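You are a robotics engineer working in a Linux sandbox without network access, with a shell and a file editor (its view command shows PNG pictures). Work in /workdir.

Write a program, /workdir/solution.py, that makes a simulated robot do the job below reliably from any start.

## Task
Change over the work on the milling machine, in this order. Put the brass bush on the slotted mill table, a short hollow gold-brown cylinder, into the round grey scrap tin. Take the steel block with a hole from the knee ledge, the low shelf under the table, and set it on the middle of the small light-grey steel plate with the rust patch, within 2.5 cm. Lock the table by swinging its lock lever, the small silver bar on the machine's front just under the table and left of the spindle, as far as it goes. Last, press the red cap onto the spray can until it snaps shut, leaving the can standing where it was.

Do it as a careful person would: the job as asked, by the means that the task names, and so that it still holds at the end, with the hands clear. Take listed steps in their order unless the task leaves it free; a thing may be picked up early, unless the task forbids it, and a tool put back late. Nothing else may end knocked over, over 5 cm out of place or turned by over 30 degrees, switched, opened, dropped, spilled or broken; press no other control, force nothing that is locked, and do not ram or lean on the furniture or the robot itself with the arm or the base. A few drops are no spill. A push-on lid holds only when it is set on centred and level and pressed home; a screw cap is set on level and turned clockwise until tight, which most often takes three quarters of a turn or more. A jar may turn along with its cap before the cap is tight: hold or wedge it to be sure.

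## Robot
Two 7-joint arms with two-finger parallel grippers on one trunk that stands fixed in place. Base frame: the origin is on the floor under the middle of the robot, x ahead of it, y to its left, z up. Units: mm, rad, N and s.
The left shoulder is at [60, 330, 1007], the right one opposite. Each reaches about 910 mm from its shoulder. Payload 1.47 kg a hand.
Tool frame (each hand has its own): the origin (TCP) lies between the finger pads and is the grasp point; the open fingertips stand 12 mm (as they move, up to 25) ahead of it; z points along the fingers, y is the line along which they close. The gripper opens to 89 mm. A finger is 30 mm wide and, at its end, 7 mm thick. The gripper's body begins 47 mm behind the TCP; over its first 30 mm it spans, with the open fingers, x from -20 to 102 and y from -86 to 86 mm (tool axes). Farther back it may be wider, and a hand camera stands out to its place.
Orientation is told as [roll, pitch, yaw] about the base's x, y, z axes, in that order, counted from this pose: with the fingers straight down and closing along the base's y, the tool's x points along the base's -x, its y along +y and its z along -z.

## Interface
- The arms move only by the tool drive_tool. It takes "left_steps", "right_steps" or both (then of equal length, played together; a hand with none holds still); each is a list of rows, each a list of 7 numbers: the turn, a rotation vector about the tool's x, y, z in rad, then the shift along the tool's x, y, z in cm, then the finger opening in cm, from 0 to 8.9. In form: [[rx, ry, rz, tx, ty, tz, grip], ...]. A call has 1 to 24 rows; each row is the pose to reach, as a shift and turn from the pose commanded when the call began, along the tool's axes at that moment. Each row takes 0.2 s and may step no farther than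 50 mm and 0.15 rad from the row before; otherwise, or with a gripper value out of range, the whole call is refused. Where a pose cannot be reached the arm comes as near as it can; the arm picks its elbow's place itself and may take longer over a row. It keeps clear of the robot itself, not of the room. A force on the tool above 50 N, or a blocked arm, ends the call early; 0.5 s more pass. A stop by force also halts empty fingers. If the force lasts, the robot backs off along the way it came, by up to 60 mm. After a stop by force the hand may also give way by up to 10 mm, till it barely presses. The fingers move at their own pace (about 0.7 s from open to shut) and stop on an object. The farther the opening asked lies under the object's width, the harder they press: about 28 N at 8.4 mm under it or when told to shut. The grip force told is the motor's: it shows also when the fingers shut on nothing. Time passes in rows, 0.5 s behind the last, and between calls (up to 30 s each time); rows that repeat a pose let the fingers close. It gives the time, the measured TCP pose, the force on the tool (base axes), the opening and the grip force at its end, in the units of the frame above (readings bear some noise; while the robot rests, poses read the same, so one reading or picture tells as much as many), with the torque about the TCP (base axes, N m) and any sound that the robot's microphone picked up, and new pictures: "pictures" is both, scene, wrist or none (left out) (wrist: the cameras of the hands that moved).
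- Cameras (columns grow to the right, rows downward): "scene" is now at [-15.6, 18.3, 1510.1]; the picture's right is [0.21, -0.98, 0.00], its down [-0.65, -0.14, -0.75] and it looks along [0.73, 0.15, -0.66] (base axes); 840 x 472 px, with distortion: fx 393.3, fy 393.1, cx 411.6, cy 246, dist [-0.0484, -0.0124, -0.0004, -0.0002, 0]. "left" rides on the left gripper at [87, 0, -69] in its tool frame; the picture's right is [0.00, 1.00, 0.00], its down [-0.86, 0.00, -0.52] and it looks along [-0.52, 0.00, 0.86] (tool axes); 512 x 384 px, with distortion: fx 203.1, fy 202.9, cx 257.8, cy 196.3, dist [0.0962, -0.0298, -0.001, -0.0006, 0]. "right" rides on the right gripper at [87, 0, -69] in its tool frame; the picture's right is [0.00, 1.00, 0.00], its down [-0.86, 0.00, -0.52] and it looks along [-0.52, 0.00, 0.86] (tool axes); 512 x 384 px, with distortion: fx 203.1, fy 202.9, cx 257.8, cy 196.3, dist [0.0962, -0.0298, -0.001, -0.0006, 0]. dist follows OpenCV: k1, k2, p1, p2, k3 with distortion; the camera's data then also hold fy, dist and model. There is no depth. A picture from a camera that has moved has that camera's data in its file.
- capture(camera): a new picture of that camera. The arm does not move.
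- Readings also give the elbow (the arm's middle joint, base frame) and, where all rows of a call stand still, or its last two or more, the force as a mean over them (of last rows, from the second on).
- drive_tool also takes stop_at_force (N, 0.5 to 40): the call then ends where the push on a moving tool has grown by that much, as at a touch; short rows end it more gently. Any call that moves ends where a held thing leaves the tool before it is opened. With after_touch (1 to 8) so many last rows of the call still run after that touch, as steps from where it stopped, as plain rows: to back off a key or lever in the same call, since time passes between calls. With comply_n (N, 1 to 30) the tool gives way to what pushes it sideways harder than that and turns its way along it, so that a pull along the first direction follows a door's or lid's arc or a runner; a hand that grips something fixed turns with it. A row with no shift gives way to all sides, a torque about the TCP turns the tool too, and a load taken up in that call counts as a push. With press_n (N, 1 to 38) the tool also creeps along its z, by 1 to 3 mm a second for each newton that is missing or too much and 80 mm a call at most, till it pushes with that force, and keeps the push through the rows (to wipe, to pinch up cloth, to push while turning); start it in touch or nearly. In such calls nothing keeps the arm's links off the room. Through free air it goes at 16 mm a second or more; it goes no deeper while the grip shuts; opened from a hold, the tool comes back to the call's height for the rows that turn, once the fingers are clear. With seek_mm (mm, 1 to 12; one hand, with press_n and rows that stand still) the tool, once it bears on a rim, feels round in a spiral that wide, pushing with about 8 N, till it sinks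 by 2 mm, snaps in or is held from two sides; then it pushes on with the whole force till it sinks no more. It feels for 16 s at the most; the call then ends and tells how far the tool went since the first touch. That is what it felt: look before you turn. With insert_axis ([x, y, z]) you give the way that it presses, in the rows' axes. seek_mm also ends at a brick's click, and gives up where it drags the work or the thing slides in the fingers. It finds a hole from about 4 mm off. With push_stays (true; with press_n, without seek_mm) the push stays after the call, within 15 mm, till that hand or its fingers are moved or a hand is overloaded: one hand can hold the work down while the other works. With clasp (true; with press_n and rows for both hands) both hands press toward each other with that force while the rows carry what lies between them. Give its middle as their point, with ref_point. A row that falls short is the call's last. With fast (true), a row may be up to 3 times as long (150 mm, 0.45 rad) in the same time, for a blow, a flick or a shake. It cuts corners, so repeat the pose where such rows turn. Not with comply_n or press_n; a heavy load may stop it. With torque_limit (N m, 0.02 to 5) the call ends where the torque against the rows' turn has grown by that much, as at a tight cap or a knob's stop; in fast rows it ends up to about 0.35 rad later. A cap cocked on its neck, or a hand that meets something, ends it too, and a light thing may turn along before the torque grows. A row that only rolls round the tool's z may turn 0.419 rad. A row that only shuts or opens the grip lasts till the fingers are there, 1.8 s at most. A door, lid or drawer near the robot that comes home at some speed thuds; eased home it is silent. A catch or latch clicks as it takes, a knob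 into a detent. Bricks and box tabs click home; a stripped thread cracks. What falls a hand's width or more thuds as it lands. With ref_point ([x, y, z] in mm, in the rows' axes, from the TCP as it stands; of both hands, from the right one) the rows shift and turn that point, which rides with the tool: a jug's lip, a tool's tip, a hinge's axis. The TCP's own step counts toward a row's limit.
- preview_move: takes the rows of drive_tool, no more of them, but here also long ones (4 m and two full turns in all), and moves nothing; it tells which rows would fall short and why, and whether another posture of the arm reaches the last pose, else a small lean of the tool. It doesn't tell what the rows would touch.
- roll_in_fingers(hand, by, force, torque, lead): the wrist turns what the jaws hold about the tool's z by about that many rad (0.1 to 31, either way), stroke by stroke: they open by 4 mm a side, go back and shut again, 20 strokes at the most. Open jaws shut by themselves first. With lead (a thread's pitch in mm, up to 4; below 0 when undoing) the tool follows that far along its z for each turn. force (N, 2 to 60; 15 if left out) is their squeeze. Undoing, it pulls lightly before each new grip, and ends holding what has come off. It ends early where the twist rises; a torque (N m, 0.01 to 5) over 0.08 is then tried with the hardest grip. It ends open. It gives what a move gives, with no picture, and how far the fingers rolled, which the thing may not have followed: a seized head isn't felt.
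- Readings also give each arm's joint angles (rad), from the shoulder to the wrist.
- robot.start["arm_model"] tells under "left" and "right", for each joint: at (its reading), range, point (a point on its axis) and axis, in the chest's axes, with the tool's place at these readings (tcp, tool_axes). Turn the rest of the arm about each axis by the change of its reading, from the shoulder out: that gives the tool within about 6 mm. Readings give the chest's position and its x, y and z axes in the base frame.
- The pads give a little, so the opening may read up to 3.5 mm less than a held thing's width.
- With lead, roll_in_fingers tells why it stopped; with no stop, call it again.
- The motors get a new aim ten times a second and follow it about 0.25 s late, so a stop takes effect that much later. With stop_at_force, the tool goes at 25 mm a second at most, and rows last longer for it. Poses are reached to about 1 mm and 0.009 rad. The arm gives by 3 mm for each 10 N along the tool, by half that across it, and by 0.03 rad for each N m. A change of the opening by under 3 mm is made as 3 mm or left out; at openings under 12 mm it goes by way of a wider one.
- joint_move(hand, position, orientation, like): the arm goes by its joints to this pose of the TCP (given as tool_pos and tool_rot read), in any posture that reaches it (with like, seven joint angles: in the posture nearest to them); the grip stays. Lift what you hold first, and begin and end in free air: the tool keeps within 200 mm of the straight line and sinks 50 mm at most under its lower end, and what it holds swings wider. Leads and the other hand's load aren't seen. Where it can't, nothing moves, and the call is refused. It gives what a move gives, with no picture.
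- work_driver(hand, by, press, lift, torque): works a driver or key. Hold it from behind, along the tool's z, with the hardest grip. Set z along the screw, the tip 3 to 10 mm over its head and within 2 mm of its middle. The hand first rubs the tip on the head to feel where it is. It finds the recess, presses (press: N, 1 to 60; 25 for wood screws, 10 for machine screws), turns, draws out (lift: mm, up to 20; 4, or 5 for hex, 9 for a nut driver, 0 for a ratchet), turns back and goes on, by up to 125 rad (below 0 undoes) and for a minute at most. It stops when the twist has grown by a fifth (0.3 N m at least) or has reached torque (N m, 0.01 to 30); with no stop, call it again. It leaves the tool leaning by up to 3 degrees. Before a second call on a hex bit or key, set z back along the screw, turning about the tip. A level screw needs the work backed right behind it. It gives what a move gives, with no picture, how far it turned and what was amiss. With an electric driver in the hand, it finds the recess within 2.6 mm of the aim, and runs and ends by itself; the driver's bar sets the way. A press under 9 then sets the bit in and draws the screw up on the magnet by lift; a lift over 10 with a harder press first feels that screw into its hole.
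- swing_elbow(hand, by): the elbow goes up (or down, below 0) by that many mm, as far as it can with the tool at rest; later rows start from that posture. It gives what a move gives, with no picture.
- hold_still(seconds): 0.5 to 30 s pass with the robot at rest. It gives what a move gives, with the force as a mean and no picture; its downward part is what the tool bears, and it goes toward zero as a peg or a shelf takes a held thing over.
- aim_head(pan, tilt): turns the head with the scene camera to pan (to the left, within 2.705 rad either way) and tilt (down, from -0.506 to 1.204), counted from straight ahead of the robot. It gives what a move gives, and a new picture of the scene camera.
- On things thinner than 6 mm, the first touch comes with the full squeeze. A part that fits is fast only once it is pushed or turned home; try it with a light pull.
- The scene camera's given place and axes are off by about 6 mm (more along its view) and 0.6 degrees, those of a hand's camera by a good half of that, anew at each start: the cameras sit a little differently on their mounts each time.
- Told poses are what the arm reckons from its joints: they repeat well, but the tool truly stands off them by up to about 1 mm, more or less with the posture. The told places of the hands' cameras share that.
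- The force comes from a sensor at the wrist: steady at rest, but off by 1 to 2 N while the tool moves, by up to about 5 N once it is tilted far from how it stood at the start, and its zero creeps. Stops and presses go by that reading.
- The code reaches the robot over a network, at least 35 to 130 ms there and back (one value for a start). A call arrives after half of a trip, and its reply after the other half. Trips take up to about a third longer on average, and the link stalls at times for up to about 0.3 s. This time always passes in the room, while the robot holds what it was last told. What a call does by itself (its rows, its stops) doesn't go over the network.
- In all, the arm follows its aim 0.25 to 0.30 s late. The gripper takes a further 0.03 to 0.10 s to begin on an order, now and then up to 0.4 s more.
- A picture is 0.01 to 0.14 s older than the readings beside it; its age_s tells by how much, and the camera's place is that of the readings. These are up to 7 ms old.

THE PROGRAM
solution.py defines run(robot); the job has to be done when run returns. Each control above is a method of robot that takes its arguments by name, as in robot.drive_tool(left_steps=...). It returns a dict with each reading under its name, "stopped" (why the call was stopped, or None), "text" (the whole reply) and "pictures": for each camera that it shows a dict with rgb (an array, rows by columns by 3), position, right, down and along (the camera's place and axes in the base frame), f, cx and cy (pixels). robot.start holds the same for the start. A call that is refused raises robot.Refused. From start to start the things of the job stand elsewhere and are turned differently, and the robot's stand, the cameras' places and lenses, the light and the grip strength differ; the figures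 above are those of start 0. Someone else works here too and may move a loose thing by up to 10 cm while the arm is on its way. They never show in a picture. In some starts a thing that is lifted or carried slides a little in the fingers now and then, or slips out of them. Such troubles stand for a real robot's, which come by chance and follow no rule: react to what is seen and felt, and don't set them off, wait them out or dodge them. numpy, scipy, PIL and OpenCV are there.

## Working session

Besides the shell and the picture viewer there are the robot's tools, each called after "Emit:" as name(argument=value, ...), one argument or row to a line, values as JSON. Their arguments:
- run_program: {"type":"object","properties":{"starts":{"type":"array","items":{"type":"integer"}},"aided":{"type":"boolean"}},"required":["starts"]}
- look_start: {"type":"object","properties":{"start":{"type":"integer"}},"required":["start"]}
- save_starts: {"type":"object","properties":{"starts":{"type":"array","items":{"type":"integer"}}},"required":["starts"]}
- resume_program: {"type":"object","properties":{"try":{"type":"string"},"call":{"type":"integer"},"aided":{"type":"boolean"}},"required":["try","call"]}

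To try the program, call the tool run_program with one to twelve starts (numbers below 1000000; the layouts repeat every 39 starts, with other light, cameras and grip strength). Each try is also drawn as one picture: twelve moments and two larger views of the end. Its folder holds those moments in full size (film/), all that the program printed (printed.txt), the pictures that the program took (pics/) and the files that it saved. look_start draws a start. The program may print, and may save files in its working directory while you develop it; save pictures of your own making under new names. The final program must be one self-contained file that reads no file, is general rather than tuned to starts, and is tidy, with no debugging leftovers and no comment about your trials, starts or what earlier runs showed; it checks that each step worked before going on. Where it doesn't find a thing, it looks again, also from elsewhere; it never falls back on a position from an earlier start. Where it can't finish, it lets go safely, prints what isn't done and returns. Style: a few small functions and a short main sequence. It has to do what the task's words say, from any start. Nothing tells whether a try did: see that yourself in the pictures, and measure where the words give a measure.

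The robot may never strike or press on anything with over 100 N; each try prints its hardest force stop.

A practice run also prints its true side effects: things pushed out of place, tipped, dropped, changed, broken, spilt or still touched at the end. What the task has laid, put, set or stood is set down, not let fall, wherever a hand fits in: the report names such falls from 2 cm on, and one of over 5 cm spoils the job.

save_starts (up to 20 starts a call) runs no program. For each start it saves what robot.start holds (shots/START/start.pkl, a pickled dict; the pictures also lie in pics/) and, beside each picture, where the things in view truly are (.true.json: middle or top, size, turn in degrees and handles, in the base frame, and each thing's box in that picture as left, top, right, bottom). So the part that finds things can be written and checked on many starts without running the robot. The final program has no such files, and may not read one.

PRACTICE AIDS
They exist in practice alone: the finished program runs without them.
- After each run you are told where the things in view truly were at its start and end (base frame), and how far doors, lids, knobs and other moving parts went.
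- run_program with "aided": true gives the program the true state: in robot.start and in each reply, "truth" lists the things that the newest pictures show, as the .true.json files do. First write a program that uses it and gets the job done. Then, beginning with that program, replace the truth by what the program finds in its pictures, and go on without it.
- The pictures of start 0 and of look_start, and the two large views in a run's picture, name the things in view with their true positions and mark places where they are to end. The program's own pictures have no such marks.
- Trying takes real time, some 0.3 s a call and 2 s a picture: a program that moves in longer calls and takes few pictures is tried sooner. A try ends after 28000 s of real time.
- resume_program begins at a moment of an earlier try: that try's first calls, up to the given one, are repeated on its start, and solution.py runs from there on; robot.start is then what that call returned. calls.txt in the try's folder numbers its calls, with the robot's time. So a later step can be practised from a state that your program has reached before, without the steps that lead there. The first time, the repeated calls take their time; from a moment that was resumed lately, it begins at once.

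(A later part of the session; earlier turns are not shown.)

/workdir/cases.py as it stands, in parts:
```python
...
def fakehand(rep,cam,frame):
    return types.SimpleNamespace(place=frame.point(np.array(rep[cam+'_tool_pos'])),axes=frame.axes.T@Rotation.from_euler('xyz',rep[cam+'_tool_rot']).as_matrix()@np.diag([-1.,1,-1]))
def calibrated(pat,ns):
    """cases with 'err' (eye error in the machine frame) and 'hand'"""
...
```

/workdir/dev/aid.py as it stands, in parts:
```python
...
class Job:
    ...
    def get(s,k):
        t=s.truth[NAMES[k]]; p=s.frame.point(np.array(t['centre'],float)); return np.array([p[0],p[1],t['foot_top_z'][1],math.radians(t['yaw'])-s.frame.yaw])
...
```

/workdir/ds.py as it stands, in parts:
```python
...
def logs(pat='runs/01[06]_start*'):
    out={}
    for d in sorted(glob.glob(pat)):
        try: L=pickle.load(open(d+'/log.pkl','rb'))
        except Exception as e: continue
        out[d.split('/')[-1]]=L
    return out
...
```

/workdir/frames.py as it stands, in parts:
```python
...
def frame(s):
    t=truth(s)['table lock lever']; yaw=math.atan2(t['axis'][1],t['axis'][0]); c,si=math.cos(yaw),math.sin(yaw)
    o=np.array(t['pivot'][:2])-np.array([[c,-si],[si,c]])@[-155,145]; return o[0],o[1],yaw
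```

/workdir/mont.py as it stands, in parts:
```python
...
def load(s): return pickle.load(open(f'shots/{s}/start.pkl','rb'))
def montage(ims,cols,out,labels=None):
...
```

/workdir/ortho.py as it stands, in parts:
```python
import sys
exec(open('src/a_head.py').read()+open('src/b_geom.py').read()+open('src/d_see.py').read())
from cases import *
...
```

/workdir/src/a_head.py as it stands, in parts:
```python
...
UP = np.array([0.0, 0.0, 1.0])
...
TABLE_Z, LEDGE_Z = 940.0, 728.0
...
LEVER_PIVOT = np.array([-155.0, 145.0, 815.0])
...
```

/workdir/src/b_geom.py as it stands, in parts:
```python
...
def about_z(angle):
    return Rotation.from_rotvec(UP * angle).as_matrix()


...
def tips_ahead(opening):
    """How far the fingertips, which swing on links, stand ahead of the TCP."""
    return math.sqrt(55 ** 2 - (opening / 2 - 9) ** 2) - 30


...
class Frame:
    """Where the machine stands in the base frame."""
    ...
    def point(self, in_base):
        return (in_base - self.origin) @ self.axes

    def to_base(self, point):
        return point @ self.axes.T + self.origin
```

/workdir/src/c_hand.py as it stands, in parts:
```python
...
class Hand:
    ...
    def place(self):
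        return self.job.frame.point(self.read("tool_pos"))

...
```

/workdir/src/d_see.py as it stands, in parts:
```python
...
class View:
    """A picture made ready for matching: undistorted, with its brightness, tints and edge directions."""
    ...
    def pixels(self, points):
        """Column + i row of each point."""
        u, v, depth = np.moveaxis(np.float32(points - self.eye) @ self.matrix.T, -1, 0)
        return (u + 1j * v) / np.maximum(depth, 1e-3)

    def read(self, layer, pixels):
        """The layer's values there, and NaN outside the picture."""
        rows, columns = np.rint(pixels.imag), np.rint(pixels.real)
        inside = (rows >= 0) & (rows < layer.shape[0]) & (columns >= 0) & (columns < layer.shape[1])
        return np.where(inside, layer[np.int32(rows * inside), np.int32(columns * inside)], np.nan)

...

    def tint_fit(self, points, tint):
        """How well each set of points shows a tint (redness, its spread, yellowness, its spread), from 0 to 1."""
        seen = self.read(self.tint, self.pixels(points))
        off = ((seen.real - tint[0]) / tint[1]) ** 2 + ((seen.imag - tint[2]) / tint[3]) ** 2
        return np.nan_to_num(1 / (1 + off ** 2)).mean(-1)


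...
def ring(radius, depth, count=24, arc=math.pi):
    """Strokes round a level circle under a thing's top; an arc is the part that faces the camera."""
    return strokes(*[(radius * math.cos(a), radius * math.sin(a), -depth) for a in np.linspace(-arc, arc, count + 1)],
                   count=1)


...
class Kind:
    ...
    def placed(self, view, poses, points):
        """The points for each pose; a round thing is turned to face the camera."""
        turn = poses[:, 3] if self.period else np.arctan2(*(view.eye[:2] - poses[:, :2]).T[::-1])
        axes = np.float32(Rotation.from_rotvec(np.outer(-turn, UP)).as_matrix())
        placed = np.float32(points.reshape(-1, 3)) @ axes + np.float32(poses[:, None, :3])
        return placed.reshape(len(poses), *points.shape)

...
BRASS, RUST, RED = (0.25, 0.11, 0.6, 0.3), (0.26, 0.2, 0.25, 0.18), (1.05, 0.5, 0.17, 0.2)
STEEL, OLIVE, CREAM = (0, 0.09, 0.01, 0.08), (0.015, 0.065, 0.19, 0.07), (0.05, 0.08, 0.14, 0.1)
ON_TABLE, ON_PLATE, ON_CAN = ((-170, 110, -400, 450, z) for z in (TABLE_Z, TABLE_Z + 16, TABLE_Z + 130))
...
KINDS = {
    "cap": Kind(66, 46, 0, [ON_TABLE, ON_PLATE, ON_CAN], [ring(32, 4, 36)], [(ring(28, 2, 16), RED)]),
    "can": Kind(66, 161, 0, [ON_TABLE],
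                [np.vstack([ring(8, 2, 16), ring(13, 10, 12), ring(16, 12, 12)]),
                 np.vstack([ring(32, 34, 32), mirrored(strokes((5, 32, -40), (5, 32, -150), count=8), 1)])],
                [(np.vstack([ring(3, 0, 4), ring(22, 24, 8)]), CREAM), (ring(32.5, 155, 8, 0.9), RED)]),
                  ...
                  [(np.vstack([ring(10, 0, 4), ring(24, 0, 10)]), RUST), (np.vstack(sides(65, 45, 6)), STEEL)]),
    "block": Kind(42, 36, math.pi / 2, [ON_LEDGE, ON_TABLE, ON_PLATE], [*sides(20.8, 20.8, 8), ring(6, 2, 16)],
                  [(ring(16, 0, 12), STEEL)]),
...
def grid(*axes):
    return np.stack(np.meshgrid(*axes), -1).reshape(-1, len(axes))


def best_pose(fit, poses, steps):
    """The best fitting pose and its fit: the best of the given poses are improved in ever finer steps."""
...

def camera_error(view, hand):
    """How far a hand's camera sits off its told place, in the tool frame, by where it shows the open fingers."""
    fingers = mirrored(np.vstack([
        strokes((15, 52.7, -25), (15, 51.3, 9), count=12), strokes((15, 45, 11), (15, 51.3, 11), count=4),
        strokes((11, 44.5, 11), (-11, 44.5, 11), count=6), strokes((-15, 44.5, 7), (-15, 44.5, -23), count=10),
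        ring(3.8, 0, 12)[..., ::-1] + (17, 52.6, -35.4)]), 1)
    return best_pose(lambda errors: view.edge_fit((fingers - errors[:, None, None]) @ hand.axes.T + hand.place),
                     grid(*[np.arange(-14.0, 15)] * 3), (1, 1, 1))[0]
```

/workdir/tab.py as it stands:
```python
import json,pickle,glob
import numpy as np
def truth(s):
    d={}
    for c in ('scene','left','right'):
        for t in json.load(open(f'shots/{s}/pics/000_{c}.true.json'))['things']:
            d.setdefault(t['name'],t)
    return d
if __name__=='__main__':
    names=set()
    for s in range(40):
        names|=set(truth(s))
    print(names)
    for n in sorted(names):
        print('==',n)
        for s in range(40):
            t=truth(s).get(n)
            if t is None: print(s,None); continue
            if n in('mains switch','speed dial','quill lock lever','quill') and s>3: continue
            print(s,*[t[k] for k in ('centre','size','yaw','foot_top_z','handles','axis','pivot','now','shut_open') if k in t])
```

View /workdir/v/a.png

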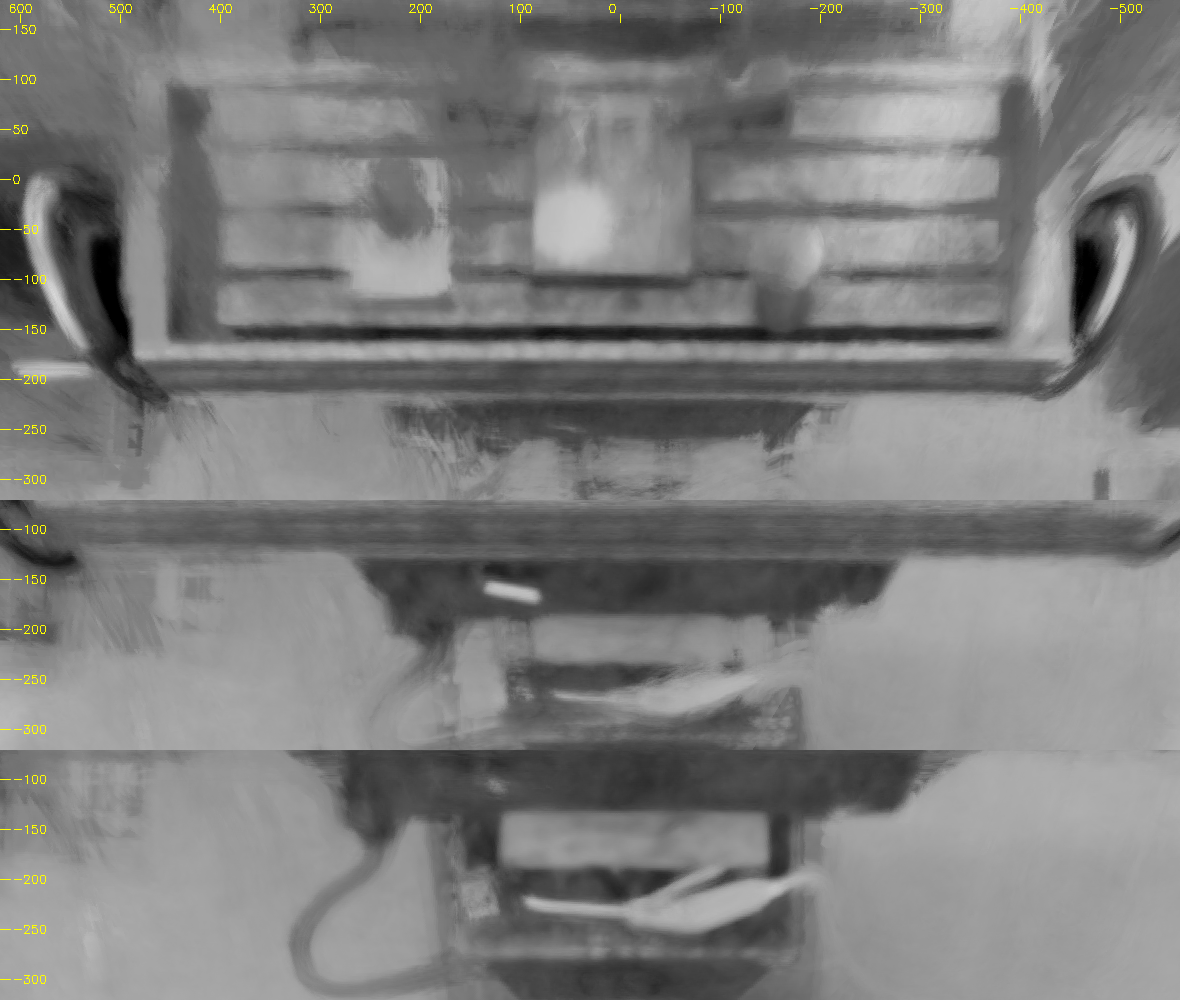

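```bash
cd /workdir && cp -r src src_v2 && python - <<'E'
s=open('src/d_see.py').read()
s=s.replace('''    def tint_fit(self, points, tint):''','''    def contrast_fit(self, pairs):
        """How well the first points of each set of pairs are lighter than the second, from -1 to 1."""
        light = self.read(self.light, self.pixels(pairs))
        return np.nan_to_num(np.tanh(1.5 * (light[..., 0] - light[..., 1]))).mean(-1)

    def tint_fit(self, points, tint):''')
s+='''

def border(start, end, lighter, count):
    """Pairs of points, the lighter one first, on both sides of a straight border."""
    across = np.multiply.outer([[1, -1], [0.4, -0.4]], lighter)
    return (np.linspace(start, end, count)[:, None, None] + across).reshape(-1, 2, 3)


MACHINE_MARKS = np.vstack([
    border((-162.5, -370, TABLE_Z), (-162.5, 400, TABLE_Z), (-7, 0, 0), 16),    # the table's front rim and gutter
    border((-181, -420, TABLE_Z), (-181, 460, TABLE_Z), (7, 0, 0), 10),
    *[border((x + side, -360, TABLE_Z), (x + side, 390, TABLE_Z), (side, 0, 0), 6)  # its slots
      for x in (-152.5, -95, -30, 33) for side in (6.5, -6.5)],
    *[border((-140, y, TABLE_Z), (80, y, TABLE_Z), (0, side, 0), 6)             # the pockets at its ends
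      for y, side in ((452, 16), (403, -16), (-378, 12))],
    border((-180, 120, LEDGE_Z), (-150, 120, LEDGE_Z), (0, -16, 0), 4),         # the cover of the knee's ways
    border((-180, -146, LEDGE_Z), (-150, -146, LEDGE_Z), (0, 16, 0), 4),
    border((-161, 135, 815), (-161, 135, 815), (0, -9, 0), 3),                  # the ends of the lock lever
    border((-169, 81, 815), (-169, 81, 815), (0, 9, 0), 3),
])


def find_machine(views):
    """The machine's frame, from views in the base frame, and how well it fits; the last views settle it."""
    def fit(stands, views):
        axes = np.float32(Rotation.from_rotvec(np.outer(-stands[:, 3], UP)).as_matrix())
        marks = np.float32(MACHINE_MARKS.reshape(-1, 3) - stands[:, None, :3]) @ axes
        return np.mean([view.contrast_fit(marks.reshape(len(stands), -1, 2, 3)) for view in views], 0)

    stands = grid(np.arange(-1000, -500, 6), 0, 0, np.arange(-1.3, 1.3, 0.018))
    stand, _ = best_pose(lambda stands: fit(stands, views), stands, (6, 0, 0, 0.018))
    stands = stand + grid((-63, 0, 63), np.arange(-400, 400, 6), 0, 0)
    stand, rough = best_pose(lambda stands: fit(stands, views), stands, (4, 6, 0, 0.008))
    stand, f = best_pose(lambda stands: fit(stands, views[-2:]), stand[None], (6, 8, 0, 0.012))
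    return Frame(*-(about_z(stand[3]) @ stand[:3])[:2], stand[3]), (rough,f)
'''
open('src/d_see.py','w').write(s)
E
cat > evm.py <<'E'
import sys,time,multiprocessing as mp,pickle,os
exec(open('src/a_head.py').read()+open('src/b_geom.py').read()+open('src/d_see.py').read())
cv2.setNumThreads(1)
from cases import *
CAL=pickle.load(open('v/cals.pkl','rb')) if os.path.exists('v/cals.pkl') else {}
def one(s):
    r=load(s); F=Frame(); vs=[View(r['pictures']['scene'],F)]; cal={}
    for n in('left','right'):
        h=fakehand(r,n,F); cal[s,n]=CAL[s,n] if (s,n) in CAL else camera_error(View(r['pictures'][n],F),h); vs.append(View(r['pictures'][n],F,h.axes@cal[s,n]))
    t=time.time(); f,fit=find_machine(vs); T=Frame(*frame(s))
    return s,T.point(f.to_base(np.array([-177,100,0.])))[:2]-[-177,100],math.degrees(f.yaw-T.yaw),fit,time.time()-t,cal
if __name__=='__main__':
    with mp.Pool(2) as P: R=P.map(one,eval(sys.argv[1]))
    for r in R: CAL.update(r[-1])
    pickle.dump(CAL,open('v/cals.pkl','wb'))
    E=np.array([[*r[1],r[2]] for r in R]); ok=np.abs(E).max(1)<25
    if len(sys.argv)>2:
        for r in R: print(r[0],r[1].round(1),round(r[2],2),np.round(r[3],2),round(r[4],1))
    print('bad',[(r[0],r[1].round(),round(r[2]),np.round(r[3],2)) for r,o in zip(R,ok) if not o]); print('mean',E[ok].mean(0).round(2),'sd',E[ok].std(0).round(2),'max',abs(E[ok]).max(0).round(2),'fit min',np.min([r[3] for r,o in zip(R,ok) if o],0).round(2),'t',np.mean([r[4] for r in R]).round(1))
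E
export OMP_NUM_THREADS=1; time python evm.py 'range(40)' v
```

```text
0 [1.5 1. ] -0.94 [0.55 0.55] 1.1
1 [-2.   0.6] 0.0 [0.49 0.47] 1.1
2 [-0.9  2.7] 0.08 [0.55 0.55] 1.1
3 [1.5 3.3] -0.26 [0.46 0.51] 1.1
4 [-2.7 -1.3] -0.11 [0.55 0.53] 1.1
5 [-0.7 -1.1] -0.11 [0.51 0.51] 1.1
6 [1.  3.5] -0.18 [0.29 0.46] 1.1
7 [-0.4 -1.3] 1.07 [0.2  0.38] 1.1
8 [-0.1  1.4] 0.1 [0.54 0.58] 1.1
9 [-0.9  3.1] -0.13 [0.56 0.54] 1.1
10 [-1.5 -3.3] 0.11 [0.37 0.43] 1.1
11 [-1.1  2.4] 0.52 [0.32 0.49] 1.1
12 [ 0.  -4.6] -0.1 [0.56 0.52] 1.1
13 [-2.2 -0.1] 0.09 [0.42 0.54] 1.1
14 [2.7 1.5] 0.02 [0.44 0.41] 1.1
15 [-1.7  3.5] -0.06 [0.43 0.4 ] 1.1
16 [-1.9  0.3] -0.02 [0.54 0.52] 1.1
17 [ 1.8 -0.2] 0.26 [0.54 0.56] 1.1
18 [-3.1  5. ] 0.08 [0.43 0.45] 1.1
19 [1.9 4.7] -0.4 [0.37 0.51] 1.1
20 [-0.8 -2.6] 0.7 [0.4  0.45] 1.1
21 [2.6 3.6] 0.01 [0.49 0.56] 1.1
22 [-0.1 -1.3] 0.29 [0.61 0.6 ] 1.1
23 [-1.2 -3.9] 0.33 [0.45 0.39] 1.0
24 [-1.4 -0.1] -0.34 [0.54 0.56] 1.0
25 [-3.3  1. ] 0.1 [0.57 0.56] 1.1
26 [26.7 -8. ] 5.68 [0.17 0.18] 1.1
27 [-0.5 -3.7] -0.09 [0.48 0.54] 1.1
28 [-2.   2.6] -0.04 [0.54 0.52] 1.1
29 [-1.7 -1.5] -0.06 [0.41 0.5 ] 1.0
30 [0.6 0.2] -0.11 [0.45 0.42] 1.0
31 [-5.6 -1.9] 0.08 [0.39 0.54] 1.0
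32 [1.7 1.6] -0.01 [0.5 0.6] 1.0
33 [ 0.4 -0.8] -0.03 [0.52 0.56] 1.0
34 [-1.2 -3.4] -0.19 [0.45 0.54] 1.0
35 [2.1 1.5] 0.39 [0.24 0.37] 1.0
36 [-1.2  3. ] -0.18 [0.52 0.53] 1.0
37 [0.  4.8] -0.1 [0.5  0.56] 1.0
38 [7.7 0.9] 2.95 [0.19 0.21] 1.0
39 [-0.6 -1.2] 0.53 [0.22 0.51] 1.0
bad [(26, array([27., -8.]), 6, array([0.17, 0.18], dtype=float32))]
mean [-0.34  0.51  0.11] sd [2.18 2.55 0.56] max [7.73 4.99 2.95] fit min [0.19 0.21] t 1.1
real	0m48.426s
user	1m34.077s
sys	0m1.523s
```

```bash
cd /workdir && python - <<'E'
s=open('src/d_see.py').read()
i=s.index('def find_machine')
s=s[:i]+'''def find_machine(views):
    """The machine's frame and its fit, from views in the base frame: the robot's stand is sought across the slots,
    then along them."""
    def fit(stands):
        axes = np.float32(Rotation.from_rotvec(np.outer(-stands[:, 3], UP)).as_matrix())
        marks = np.float32(MACHINE_MARKS.reshape(-1, 3) - stands[:, None, :3]) @ axes
        return np.mean([view.contrast_fit(marks.reshape(len(stands), -1, 2, 3)) for view in views], 0)

    stand, quality = np.zeros(4), 0
    for _ in range(2):
        across = grid(np.arange(-1000, -500, 4), stand[1], 0, np.arange(-1.3, 1.3, 0.015))
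        stand, _ = best_pose(fit, across, (4, 0, 0, 0.015))
        along = stand + grid(np.arange(-70, 71, 4), np.arange(-300, 300, 6), 0, 0)
        stand, quality = best_pose(fit, along, (4, 8, 0, 0.01))
    return Frame(*-(about_z(stand[3]) @ stand[:3])[:2], stand[3]), quality
'''
open('src/d_see.py','w').write(s)
s=open('evm.py').read().replace('find_machine(vs)','find_machine(eval(os.environ.get("VS","vs[1:]")))')
open('evm.py','w').write(s)
E
export OMP_NUM_THREADS=1; time python evm.py 'range(40)'; VS='vs[:1]' python evm.py 'range(40)'; VS='vs' python evm.py 'range(40)'
```

```text
bad []
mean [-0.55  0.56 -0.01] sd [1.91 2.51 0.26] max [4.87 5.1  0.93] fit min 0.38 t 2.7
bad []
mean [ 0.06 -0.46  0.  ] sd [8.76 7.52 0.42] max [24.9  16.5   1.23] fit min 0.44 t 1.5
bad []
mean [ 0.05 -0.13  0.26] sd [4.79 3.17 1.05] max [24.12  7.06  5.47] fit min 0.18 t 4.3
real	1m1.616s
user	1m57.196s
sys	0m3.321s
```

```bash
cd /workdir && cat > lv.py <<'E'
import sys
exec(open('src/a_head.py').read()+open('src/b_geom.py').read()+open('src/d_see.py').read())
from cases import *
from mont import montage
C=[c for c in calibrated('runs/01[067]_start*',globals()) if c['tag']=='lever']
print(len(C))
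L=logs('runs/01[067]_start*')
for c in C: c['ang']=L[c['run']][int(c['id'].split(':')[1])]['all']['table lock lever']['now']
pickle.dump(C,open('v/lever.pkl','wb'))
ims=[cv2.resize(c['raw']['rgb'][70:270,130:390],None,fx=1.5,fy=1.5,interpolation=cv2.INTER_CUBIC) for c in C[-32::1][:32:1]]
montage(ims[::4]+ims[1::4],4,'v/a.png',[f"{c['id']} {c['ang']}" for c in C[-32::4]+C[-31::4]])
print([ (c['hand'].place.round(),c['ang']) for c in C[-4:]])
E
export OMP_NUM_THREADS=1; python lv.py
```

```text
54
[(array([-252.,   90.,  848.]), 0.0), (array([-252.,   90.,  848.]), 70.0), (array([-253.,   89.,  848.]), 0.0), (array([-253.,   89.,  847.]), 70.0)]
```

View /workdir/v/a.png

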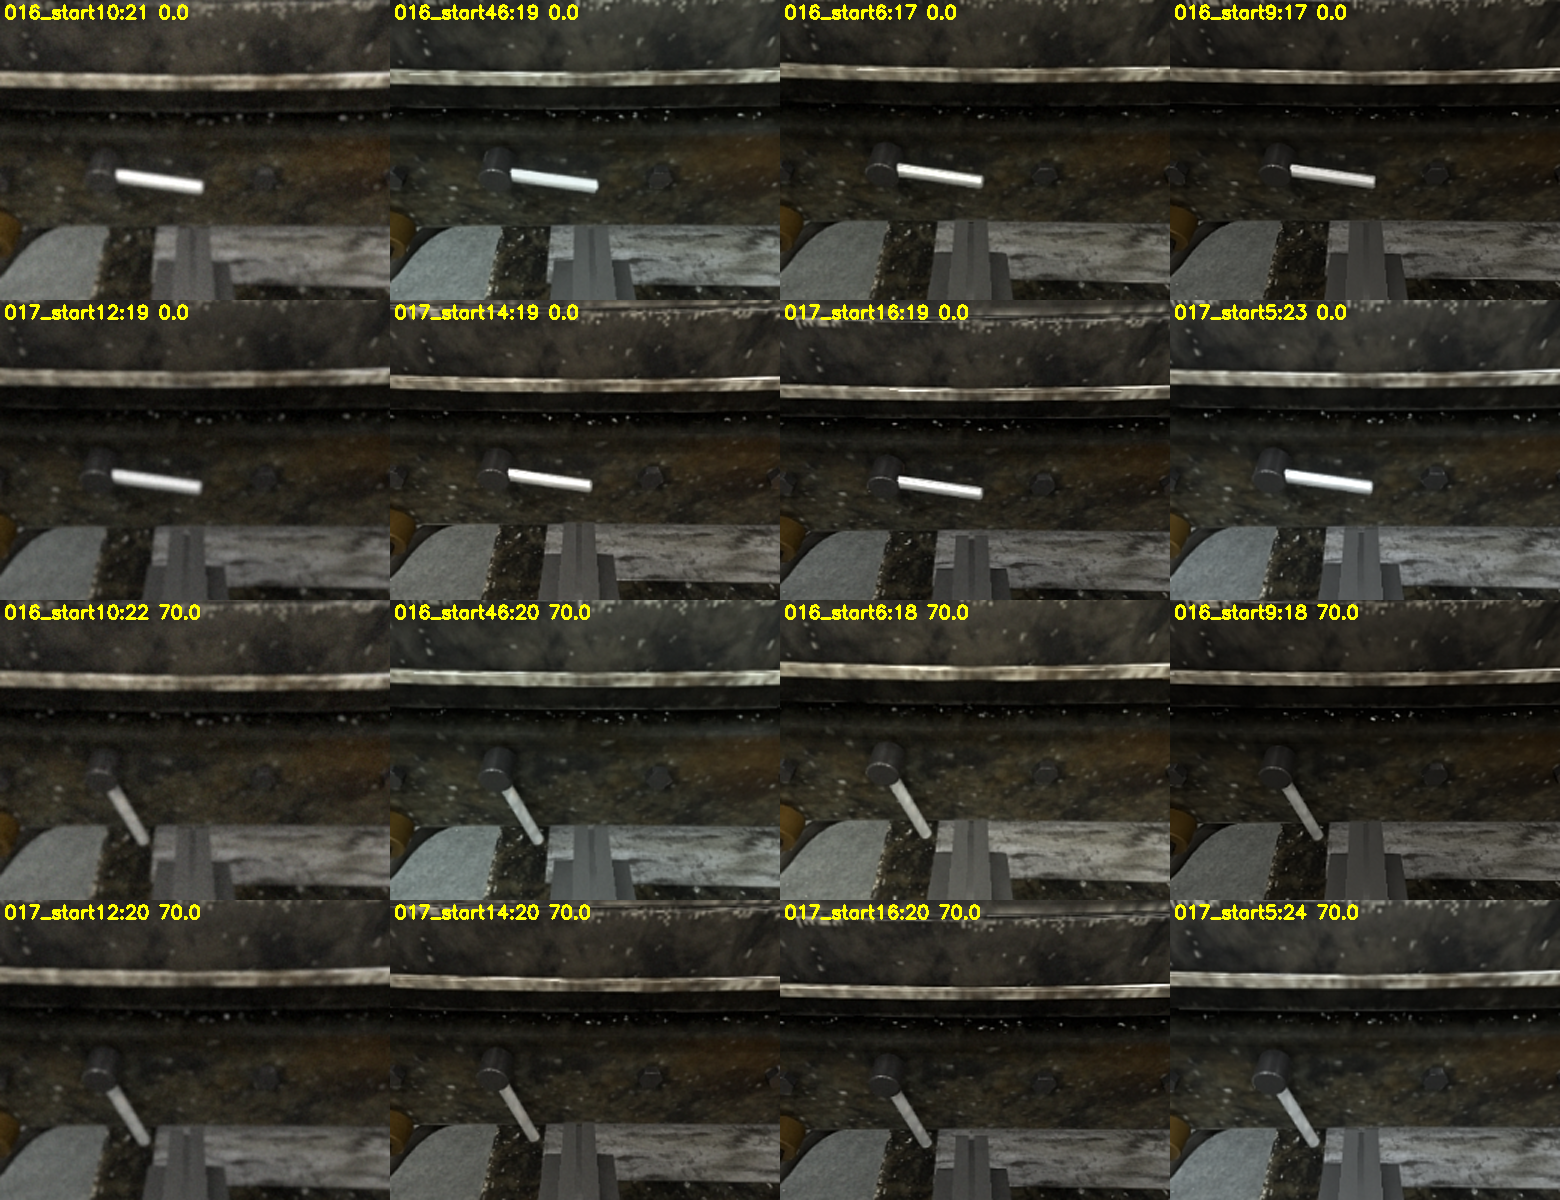

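```bash
cd /workdir && python - <<'E'
s=open('src/d_see.py').read()
s+='''

BAR_ENDS = np.array([(-5, -5, 0), (-14, -61, 0)])  # from the lever's pivot, while it is open
BAR_MARKS = np.vstack([border((-46, side, 0), (-3, side, 0), (0, -0.7 * side, 0), 8) for side in (4.5, -4.5)]
                      + [border((0, -2, 0), (0, 2, 0), (-3.5, 0, 0), 5)])  # along and across the bar, from its tip


def find_lever(view):
    """The lever's pivot and angle, and how well its bright bar fits there."""
    def fit(poses):
        turn = Rotation.from_rotvec(np.outer(poses[:, 3], [1, 0, 0]))
        root, tip = (poses[:, :3] + turn.apply(end) for end in BAR_ENDS)
        axes = np.stack([tip - root, np.cross(tip - root, tip - view.eye), tip], 1)
        axes /= np.linalg.norm(axes, axis=2, keepdims=True)
        return view.contrast_fit(BAR_MARKS @ axes[:, None] + tip[:, None, None])

    poses = grid(np.arange(-14, 15, 2), np.arange(-18, 19, 2), 0, np.arange(-0.1, 1.4, 0.05)) + [*LEVER_PIVOT, 0]
    return best_pose(fit, poses, (2, 2, 0, 0.05))
'''
open('src/d_see.py','w').write(s)
E
cat > lv2.py <<'E'
import sys,pickle,time
exec(open('src/a_head.py').read()+open('src/b_geom.py').read()+open('src/d_see.py').read())
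C=pickle.load(open('v/lever.pkl','rb')); R=[]
for c in C:
    t=time.time(); p,f=find_lever(View(c['raw'],Frame(*c['fr']),c['err'])); R.append([*(p[:2]-LEVER_PIVOT[:2]),math.degrees(p[3])-c['ang'],f,c['ang'],time.time()-t])
R=np.array(R); np.set_printoptions(suppress=True,precision=2)
for m in (R[:,4]<1,R[:,4]>69,(R[:,4]>=1)&(R[:,4]<=69)):
    if m.any(): print(m.sum(),'mean',R[m].mean(0),'\n   min',R[m].min(0),'max',R[m].max(0))
E
export OMP_NUM_THREADS=1; python lv2.py
```

```text
22 mean [ 4.98 -1.88  2.68  0.96  0.    0.2 ] 
   min [ 2.2  -4.8   0.86  0.93  0.    0.17] max [7.5  1.2  3.29 0.98 0.   0.24]
20 mean [-0.12 -3.74  1.81  0.91 70.    0.19] 
   min [-2.4  -6.    0.62  0.88 70.    0.17] max [ 1.4  -0.8   3.34  0.93 70.    0.25]
12 mean [ 3.38 -3.32  1.41  0.76 59.55  0.19] 
   min [ 1.2  -5.4  -0.24  0.74 57.8   0.17] max [ 8.    0.4   5.67  0.77 60.5   0.2 ]
```

```bash
cd /workdir && cat > lv3.py <<'E'
import sys,pickle,time
exec(open('src/a_head.py').read()+open('src/b_geom.py').read()+open('src/d_see.py').read())
from scipy.optimize import minimize
C=pickle.load(open('v/lever.pkl','rb'))[::2][:14]+pickle.load(open('v/lever.pkl','rb'))[1::2][-14:]
V=[View(c['raw'],Frame(*c['fr']),c['err']) for c in C]
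def f(p):
    tot=0
    for c,v in zip(C,V):
        turn=Rotation.from_rotvec([math.radians(c['ang']),0,0]); root,tip=LEVER_PIVOT+turn.apply([p[0],-5,p[1]]),LEVER_PIVOT+turn.apply(p[2:5])
        A=np.array([tip-root,np.cross(tip-root,tip-v.eye),tip]); A/=np.linalg.norm(A,axis=1,keepdims=True)
        tot+=v.contrast_fit((BAR_MARKS@A+tip)[None])[0]
    return -tot/len(C)
for x0 in ([-5,0,-14,-61,0],[0,0,-10,-63,0]):
    r=minimize(f,x0,method='Nelder-Mead',options=dict(initial_simplex=np.vstack([x0,x0+3*np.eye(5)]),maxfev=500)); print(r.x.round(1),r.fun,f(x0))
from tab import truth; print(truth(0)['table lock lever'])
E
export OMP_NUM_THREADS=1; python lv3.py
```

```text
[ -2.5   2.5 -13.8 -62.    1.9] -0.8153504133224487 -0.55209726
[  0.4   0.6 -13.9 -61.9   2.1] -0.813447892665863 -0.7581791
{'name': 'table lock lever', 'centre': [570.0, 165.0, 815.0], 'handles': [[561.0, 130.0, 815.0]], 'moves': 'turns', 'axis': [1.0, 0.0, 0.0], 'pivot': [570.0, 175.0, 815.0], 'now': 0.0, 'shut_open': [0.0, 70.0], 'box': [393, 292, 423, 308]}
```

```bash
cd /workdir && sed -i 's/BAR_ENDS = np.array(\[(-5, -5, 0), (-14, -61, 0)\])/BAR_ENDS = np.array([(-1, -5, 1.5), (-14, -62, 2)])/' src/d_see.py && export OMP_NUM_THREADS=1; python lv2.py
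cat > hv.py <<'E'
import sys
exec(open('src/a_head.py').read()+open('src/b_geom.py').read()+open('src/d_see.py').read())
from cases import *
from mont import montage
C=[c for c in calibrated('runs/01[67]_start*',globals()) if c['tag'][:4]=='held']
pickle.dump(C,open('v/held.pkl','wb')); print(len(C))
ims=[];lab=[]
for n in('bush','block','cap'):
    cs=[c for c in C if c['tag']=='held '+n]
    for c in cs[-20::4]+cs[-19::4]: ims.append(c['raw']['rgb'][130:384,110:410]); lab.append(c['id'].replace('start',''))
montage(ims,5,'v/a.png',lab)
E
python hv.py
```

```text
22 mean [-0.55 -0.5  -1.11  0.96  0.    0.19] 
   min [-2.9  -2.8  -2.15  0.93  0.    0.17] max [1.   2.4  0.   0.97 0.   0.23]
20 mean [-0.24  0.6  -0.14  0.92 70.    0.19] 
   min [-2.8  -2.3  -1.82  0.89 70.    0.17] max [ 1.2   2.5   1.62  0.94 70.    0.22]
12 mean [ 1.58  0.15 -0.69  0.76 59.55  0.18] 
   min [ 0.1  -1.9  -2.08  0.74 57.8   0.18] max [ 5.4   3.7   0.33  0.77 60.5   0.19]
97
```

View /workdir/v/a.png

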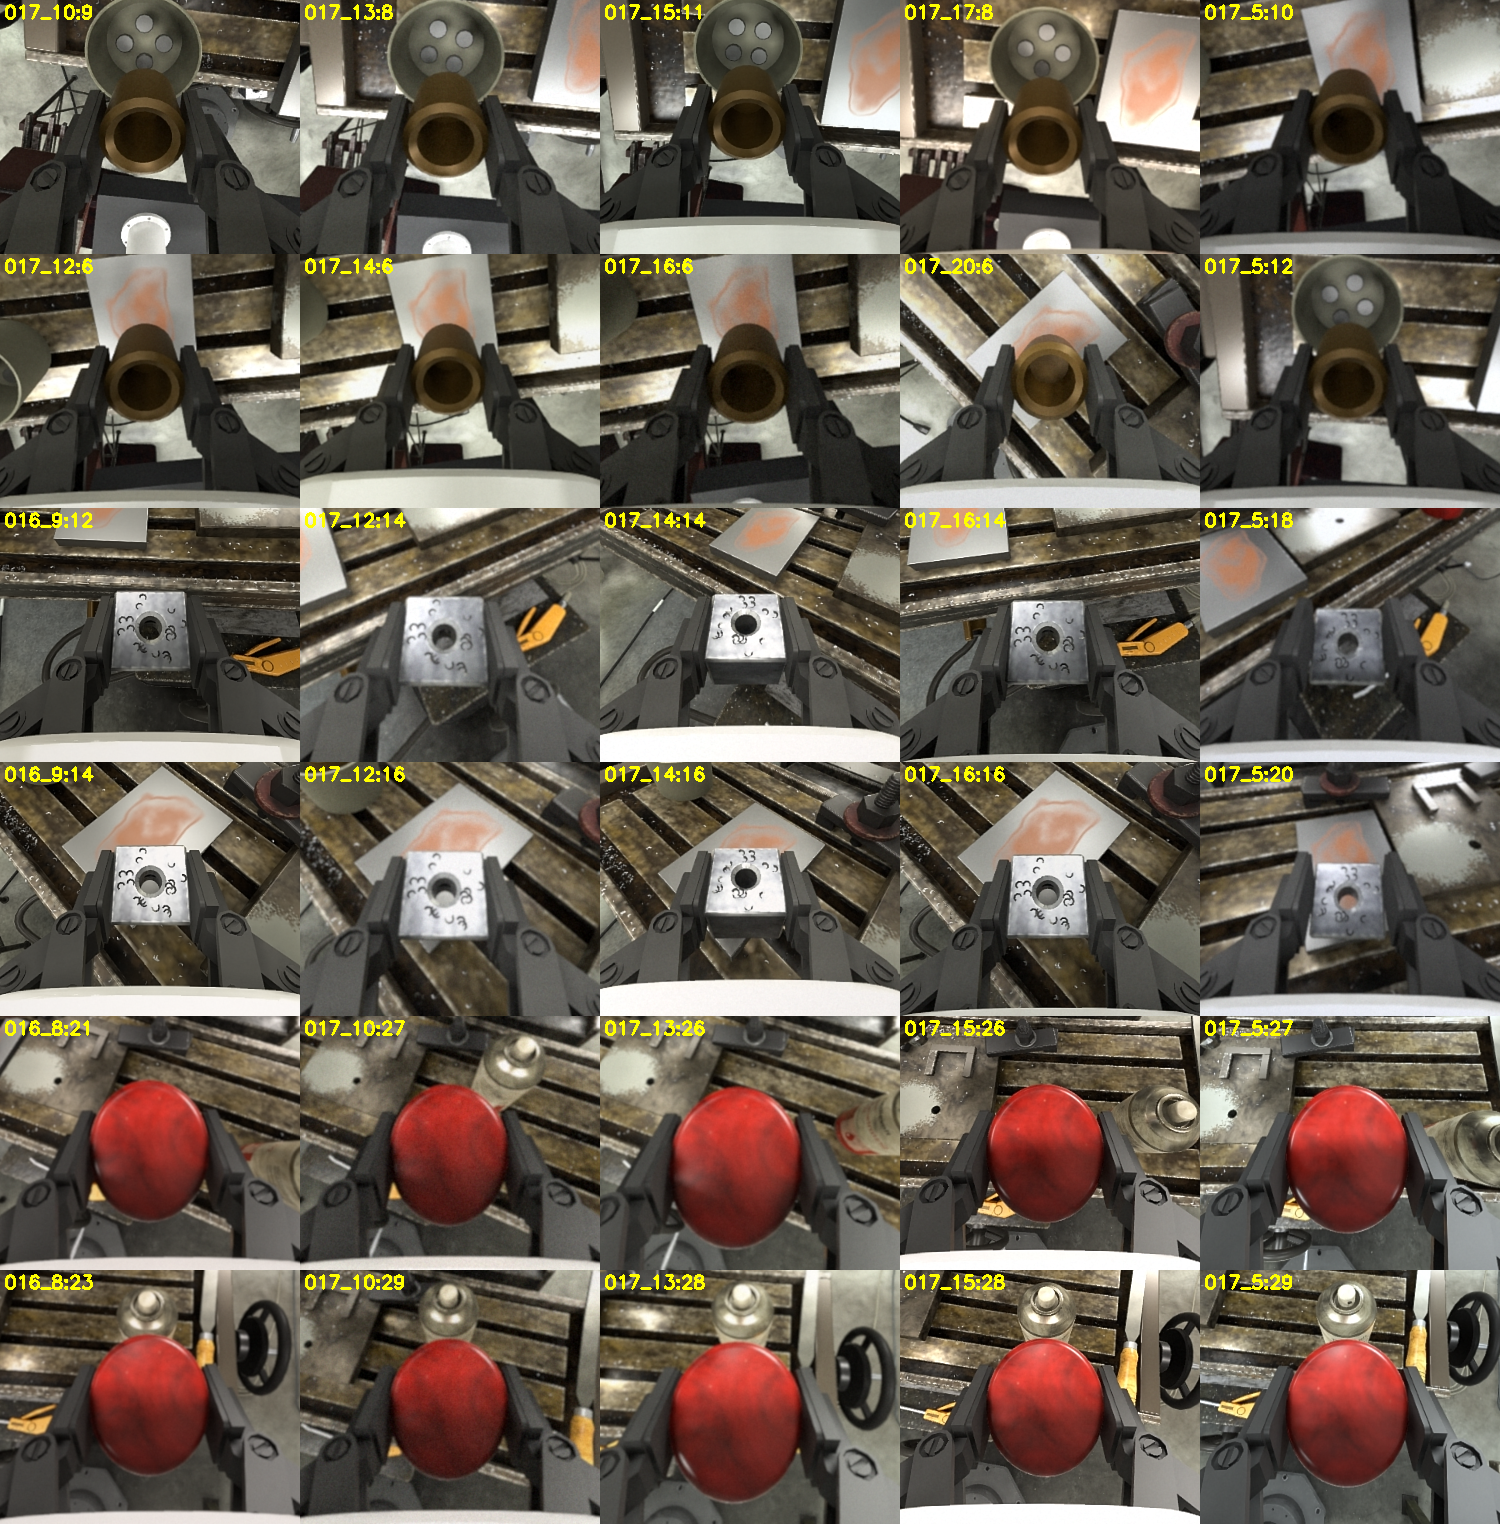

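```bash
cd /workdir && python - <<'E'
s=open('src/d_see.py').read()
s=s.replace('[ring(32, 4, 36)]','[ring(31.5, 4, 36)]')
s=s.replace('''def camera_error(''','''def find_held(view, kind, hand):
    """Where the thing's top is between the fingers, and how well it fits there."""
    offsets = grid(np.arange(-24, 25, 2), 0, np.arange(-24, 25, 2))
    turn = np.full((len(offsets), 1), math.atan2(hand.axes[1, 1], hand.axes[0, 1]))
    poses = np.hstack([hand.place + (offsets + [0, 0, 10]) @ hand.axes.T, turn])
    return best_pose(lambda poses: kind.fit(view, poses), poses, (2, 2, 2, 0))


def camera_error(''')
open('src/d_see.py','w').write(s)
E
cat > hv2.py <<'E'
import sys,pickle,time
exec(open('src/a_head.py').read()+open('src/b_geom.py').read()+open('src/d_see.py').read())
C=pickle.load(open('v/held.pkl','rb')); np.set_printoptions(suppress=True,precision=2,linewidth=150)
for n in('bush','block','cap'):
    R=[];I=[]
    for c in C:
        if c['tag']!='held '+n: continue
        p,f=find_held(View(c['raw'],Frame(*c['fr']),c['err']),KINDS[n],c['hand']); T=c['all'][n]
        R.append([*(p-T)[:3],f,*((T[:3]-c['hand'].place)@c['hand'].axes)]); I.append(c['id'])
    R=np.array(R); print(n,len(R),'mean',R.mean(0),'\n  min',R.min(0),'max',R.max(0))
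    for i in np.argsort(-np.linalg.norm(R[:,:3],axis=1))[:3]: print('   ',I[i],R[i])
E
export OMP_NUM_THREADS=1; python hv2.py
```

```text
bush 37 mean [-1.02  0.17 -0.53  0.68  2.45  0.26  2.78] 
  min [-2.26 -2.81 -2.17  0.56  1.5  -1.41  1.93] max [1.15 2.6  1.59 0.74 4.65 2.04 4.83]
    017_start14:6 [-1.88  2.24 -2.17  0.66  2.08  1.17  3.14]
    017_start15:9 [-1.28  2.6  -0.81  0.67  2.09  0.56  2.73]
    017_start5:12 [-0.57 -2.14 -1.96  0.56  2.34 -0.01  2.9 ]
block 32 mean [ 0.37  0.05 -4.66  0.62  5.43  0.08  6.5 ] 
  min [-3.04 -2.21 -7.64  0.35 -4.36 -1.16  2.38] max [ 2.32  1.85 -2.16  0.74  8.95  1.76 15.07]
    017_start5:20 [-0.94 -2.12 -7.64  0.36 -4.36 -0.33 14.24]
    017_start7:14 [ 0.87  0.02 -7.16  0.56  6.44 -0.8   2.62]
    017_start14:14 [ 2.32  1.36 -5.99  0.72  8.76  0.27  8.25]
cap 28 mean [-0.19 -0.86 -8.93  0.48 11.79 -0.3  -1.52] 
  min [ -2.72  -2.67 -16.06   0.44  10.8   -1.67  -3.41] max [ 4.61  1.29 -4.54  0.52 12.8   1.12  0.12]
    017_start7:23 [ -2.17  -1.89 -16.06   0.44  12.39  -0.16  -1.22]
    017_start12:23 [  0.82  -0.53 -13.76   0.48  10.92  -1.49  -1.92]
    016_start9:21 [ -2.72  -1.51 -12.27   0.52  11.44   0.09  -1.78]
```

```bash
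cd /workdir && sed -i 's/\[ring(31.5, 4, 36)\], \[(ring(28, 2, 16), RED)\]/[ring(29.4, 3, 36)], [(ring(26, 1, 16), RED)]/; s/\[\*sides(20.8, 20.8, 8), ring(6, 2, 16)\]/[*sides(20, 20, 8), ring(5.8, 2, 16)]/; s/STEEL, OLIVE, CREAM = (0, 0.09, 0.01, 0.08)/STEEL, OLIVE, CREAM = (0, 0.09, -0.01, 0.1)/' src/d_see.py && export OMP_NUM_THREADS=1; python hv2.py; time python ev.py 'runs/01[067]_start*' block,cap,plate
```

```text
bush 37 mean [-1.02  0.17 -0.53  0.68  2.45  0.26  2.78] 
  min [-2.26 -2.81 -2.17  0.56  1.5  -1.41  1.93] max [1.15 2.6  1.59 0.74 4.65 2.04 4.83]
    017_start14:6 [-1.88  2.24 -2.17  0.66  2.08  1.17  3.14]
    017_start15:9 [-1.28  2.6  -0.81  0.67  2.09  0.56  2.73]
    017_start5:12 [-0.57 -2.14 -1.96  0.56  2.34 -0.01  2.9 ]
block 32 mean [-0.18  0.02 -0.13  0.65  5.43  0.08  6.5 ] 
  min [-6.57 -2.17 -3.18  0.45 -4.36 -1.16  2.38] max [ 1.63  1.87  4.42  0.76  8.95  1.76 15.07]
    017_start5:20 [-6.57  0.12  4.42  0.48 -4.36 -0.33 14.24]
    017_start5:18 [-4.58  0.7  -0.09  0.5  -3.83 -0.38 15.07]
    017_start14:14 [ 1.54  0.5  -3.18  0.73  8.76  0.27  8.25]
cap 28 mean [-0.41 -0.89 -2.24  0.48 11.79 -0.3  -1.52] 
  min [-2.78 -4.16 -8.05  0.42 10.8  -1.67 -3.41] max [ 3.08  1.43  2.51  0.53 12.8   1.12  0.12]
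    016_start46:23 [-2.27 -4.16 -8.05  0.45 12.03  0.05 -0.83]
    016_start11:21 [ 1.41 -0.64 -7.39  0.51 12.8  -1.4   0.12]
    017_start5:27 [ 1.55 -0.49 -5.87  0.47 10.8  -0.18 -1.75]
scan      block  n=11 t=0.8 fit [0.52 0.62] [(0.49, '017_5:16'), (0.52, '017_10:13')] | err mean [-0.3  0.3 -0.8  0.3] max [1.5 2.2 3.  2. ]
      false [(0.42, '017_5:25', ''), (0.28, '017_7:11', ''), (0.28, '017_5:7', '')] misses []
look blockblock  n=49 t=0.6 fit [0.51 0.68] [(0.46, '016_46:13'), (0.46, '017_5:17')] | err mean [ 0.  -0.4 -0.3  0.1] max [3.  2.5 3.  5.3]
scan      cap    n=20 t=0.0 fit [0.52 0.55] [(0.5, '017_5:3'), (0.51, '017_5:7')] | err mean [-6.2 -3.1 17.   0. ] max [ 8.   6.8 17.   0. ]
      false [(0.09, '017_17:14', ''), (0.08, '017_17:4', ''), (0.08, '017_17:13', '')] misses []
look cap  cap    n=33 t=0.1 fit [0.43 0.46] [(0.39, '016_11:24'), (0.4, '010_2:24')] | err mean [ 2.1 -0.7  0.5  0. ] max [4.2 3.9 1.  0. ]
      false [(0.5, '017_10:26', 'MISS'), (0.47, '017_14:22', 'MISS'), (0.41, '017_16:22', 'MISS')] misses [(0.5, '017_10:26'), (0.47, '017_14:22'), (0.41, '017_16:22')]
scan      plate  n=27 t=1.8 fit [0.5  0.56] [(0.43, '017_17:4'), (0.5, '017_12:4')] | err mean [ 0.7  1.5  0.  -0. ] max [3.  3.  0.  0.9]
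      false [(0.23, '017_10:25', ''), (0.21, '017_14:21', ''), (0.2, '017_14:3', '')] misses [(0.11, '017_7:12')]
look plateplate  n=21 t=1.9 fit [0.3 0.4] [(0.27, '017_14:15'), (0.28, '010_3:13')] | err mean [ 0.4 -0.7  0.  -0. ] max [5.5 3.  0.  1.3]
      false [(0.24, '016_59:13', 'MISS'), (0.24, '010_7:16', 'MISS'), (0.24, '010_4:15', 'MISS')] misses [(0.15, '010_1:15'), (0.2, '010_2:15'), (0.17, '010_20:15'), (0.14, '010_3:15'), (0.24, '010_4:15'), (0.24, '010_7:16'), (0.2, '016_10:19'), (0.17, '016_11:15')]
real	2m28.929s
user	4m46.737s
sys	0m0.860s
```

```bash
cd /workdir && sed -i 's/"cap": Kind(66, 46, 0, \[ON_TABLE, ON_PLATE, ON_CAN\], \[ring(29.4, 3, 36)\], \[(ring(26, 1, 16), RED)\])/"cap": Kind(66, 46, 0, [ON_TABLE, ON_CAN], [ring(30.5, 3, 36)], [(ring(27, 1, 16), RED)])/' src/d_see.py && cat > tn.py <<'E'
import sys,pickle,time,warnings
warnings.simplefilter('ignore')
exec(open('src/a_head.py').read()+open('src/b_geom.py').read()+open('src/d_see.py').read())
from cases import *
R=[]
for c in calibrated('runs/01[067]_start*',globals()):
    if c['tag'][:4] not in('scan','look'): continue
    v=View(c['raw'],Frame(*c['fr']),c['err']); h=c['hand']; w=c['rep'][c['cam']+'_gripper_width']
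    fp=np.array([(x,s*(w/2+4),tips_ahead(w)-b) for s in(1,-1) for x,b in((15,6),(15,12),(15,18),(15,24),(15,30))])
    ft=v.read(v.tint,v.pixels(fp@h.axes.T+h.place)); ref=np.nanmedian(ft.real)+1j*np.nanmedian(ft.imag)
    body=v.tint[735:750,400:620]; body=np.nanmedian(body.real)+1j*np.nanmedian(body.imag); allm=np.nanmedian(v.tint.real[::8,::8])+1j*np.nanmedian(v.tint.imag[::8,::8])
    for n,k in KINDS.items():
        if n not in c['now'] or not (c['tag']=='look '+n or c['tag']=='scan' and abs(c['now'][n][1]-v.eye[1])<230 and (c['now'][n][2]<900)==(h.place[2]<1000)): continue
        T=c['now'][n]+[0,0,0,np.pi/2*(n=='plate')]
        for j,(pts,tint) in enumerate(k.faces):
            t=v.read(v.tint,v.pixels(k.placed(v,T[None],pts[:,0])))[0]
            R.append((n,j,c['id'],c['tag'],np.nanmedian(t.real)+1j*np.nanmedian(t.imag),ref,body,allm))
pickle.dump(R,open('v/tn.pkl','wb'))
np.set_printoptions(suppress=True,precision=3)
for key in sorted({r[:2] for r in R}):
    A=np.array([r[4:] for r in R if r[:2]==key]); A=A[~np.isnan(A).any(1)]
    def st(z): return f'({np.median(z.real):.3f}±{z.real.std():.3f}, {np.median(z.imag):.3f}±{z.imag.std():.3f})'
    print(key,len(A),'raw',st(A[:,0]),'fing',st(A[:,0]-A[:,1]),'body',st(A[:,0]-A[:,2]),'all',st(A[:,0]-A[:,3]))
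E
export OMP_NUM_THREADS=1; time python tn.py
```

```text
('block', 0) 60 raw (-0.012±0.018, -0.010±0.019) fing (-0.019±0.006, -0.057±0.014) body (-0.014±0.018, -0.042±0.044) all (-0.036±0.011, -0.111±0.015)
('bush', 0) 80 raw (0.215±0.025, 0.492±0.058) fing (0.202±0.015, 0.414±0.045) body (0.216±0.017, 0.441±0.057) all (0.168±0.013, 0.370±0.051)
('can', 0) 38 raw (0.035±0.019, 0.145±0.029) fing (0.034±0.008, 0.108±0.018) body (0.035±0.009, 0.125±0.043) all (0.005±0.009, 0.038±0.018)
('can', 1) 38 raw (0.833±0.251, 0.193±0.077) fing (0.842±0.246, 0.191±0.079) body (0.846±0.244, 0.208±0.094) all (0.811±0.243, 0.121±0.079)
('cap', 0) 56 raw (0.997±0.076, 0.112±0.028) fing (0.989±0.071, 0.071±0.016) body (0.993±0.088, 0.092±0.062) all (0.950±0.071, -0.007±0.016)
('plate', 0) 71 raw (0.189±0.113, 0.151±0.112) fing (0.191±0.110, 0.092±0.114) body (0.192±0.118, 0.080±0.133) all (0.170±0.116, 0.041±0.117)
('plate', 1) 71 raw (0.001±0.020, 0.036±0.017) fing (-0.004±0.004, -0.018±0.008) body (0.000±0.026, -0.010±0.058) all (-0.030±0.010, -0.067±0.012)
('tin', 0) 75 raw (0.014±0.020, 0.198±0.020) fing (0.009±0.006, 0.126±0.016) body (0.015±0.008, 0.152±0.034) all (-0.022±0.015, 0.093±0.009)
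real	0m34.632s
user	0m34.554s
sys	0m1.168s
```

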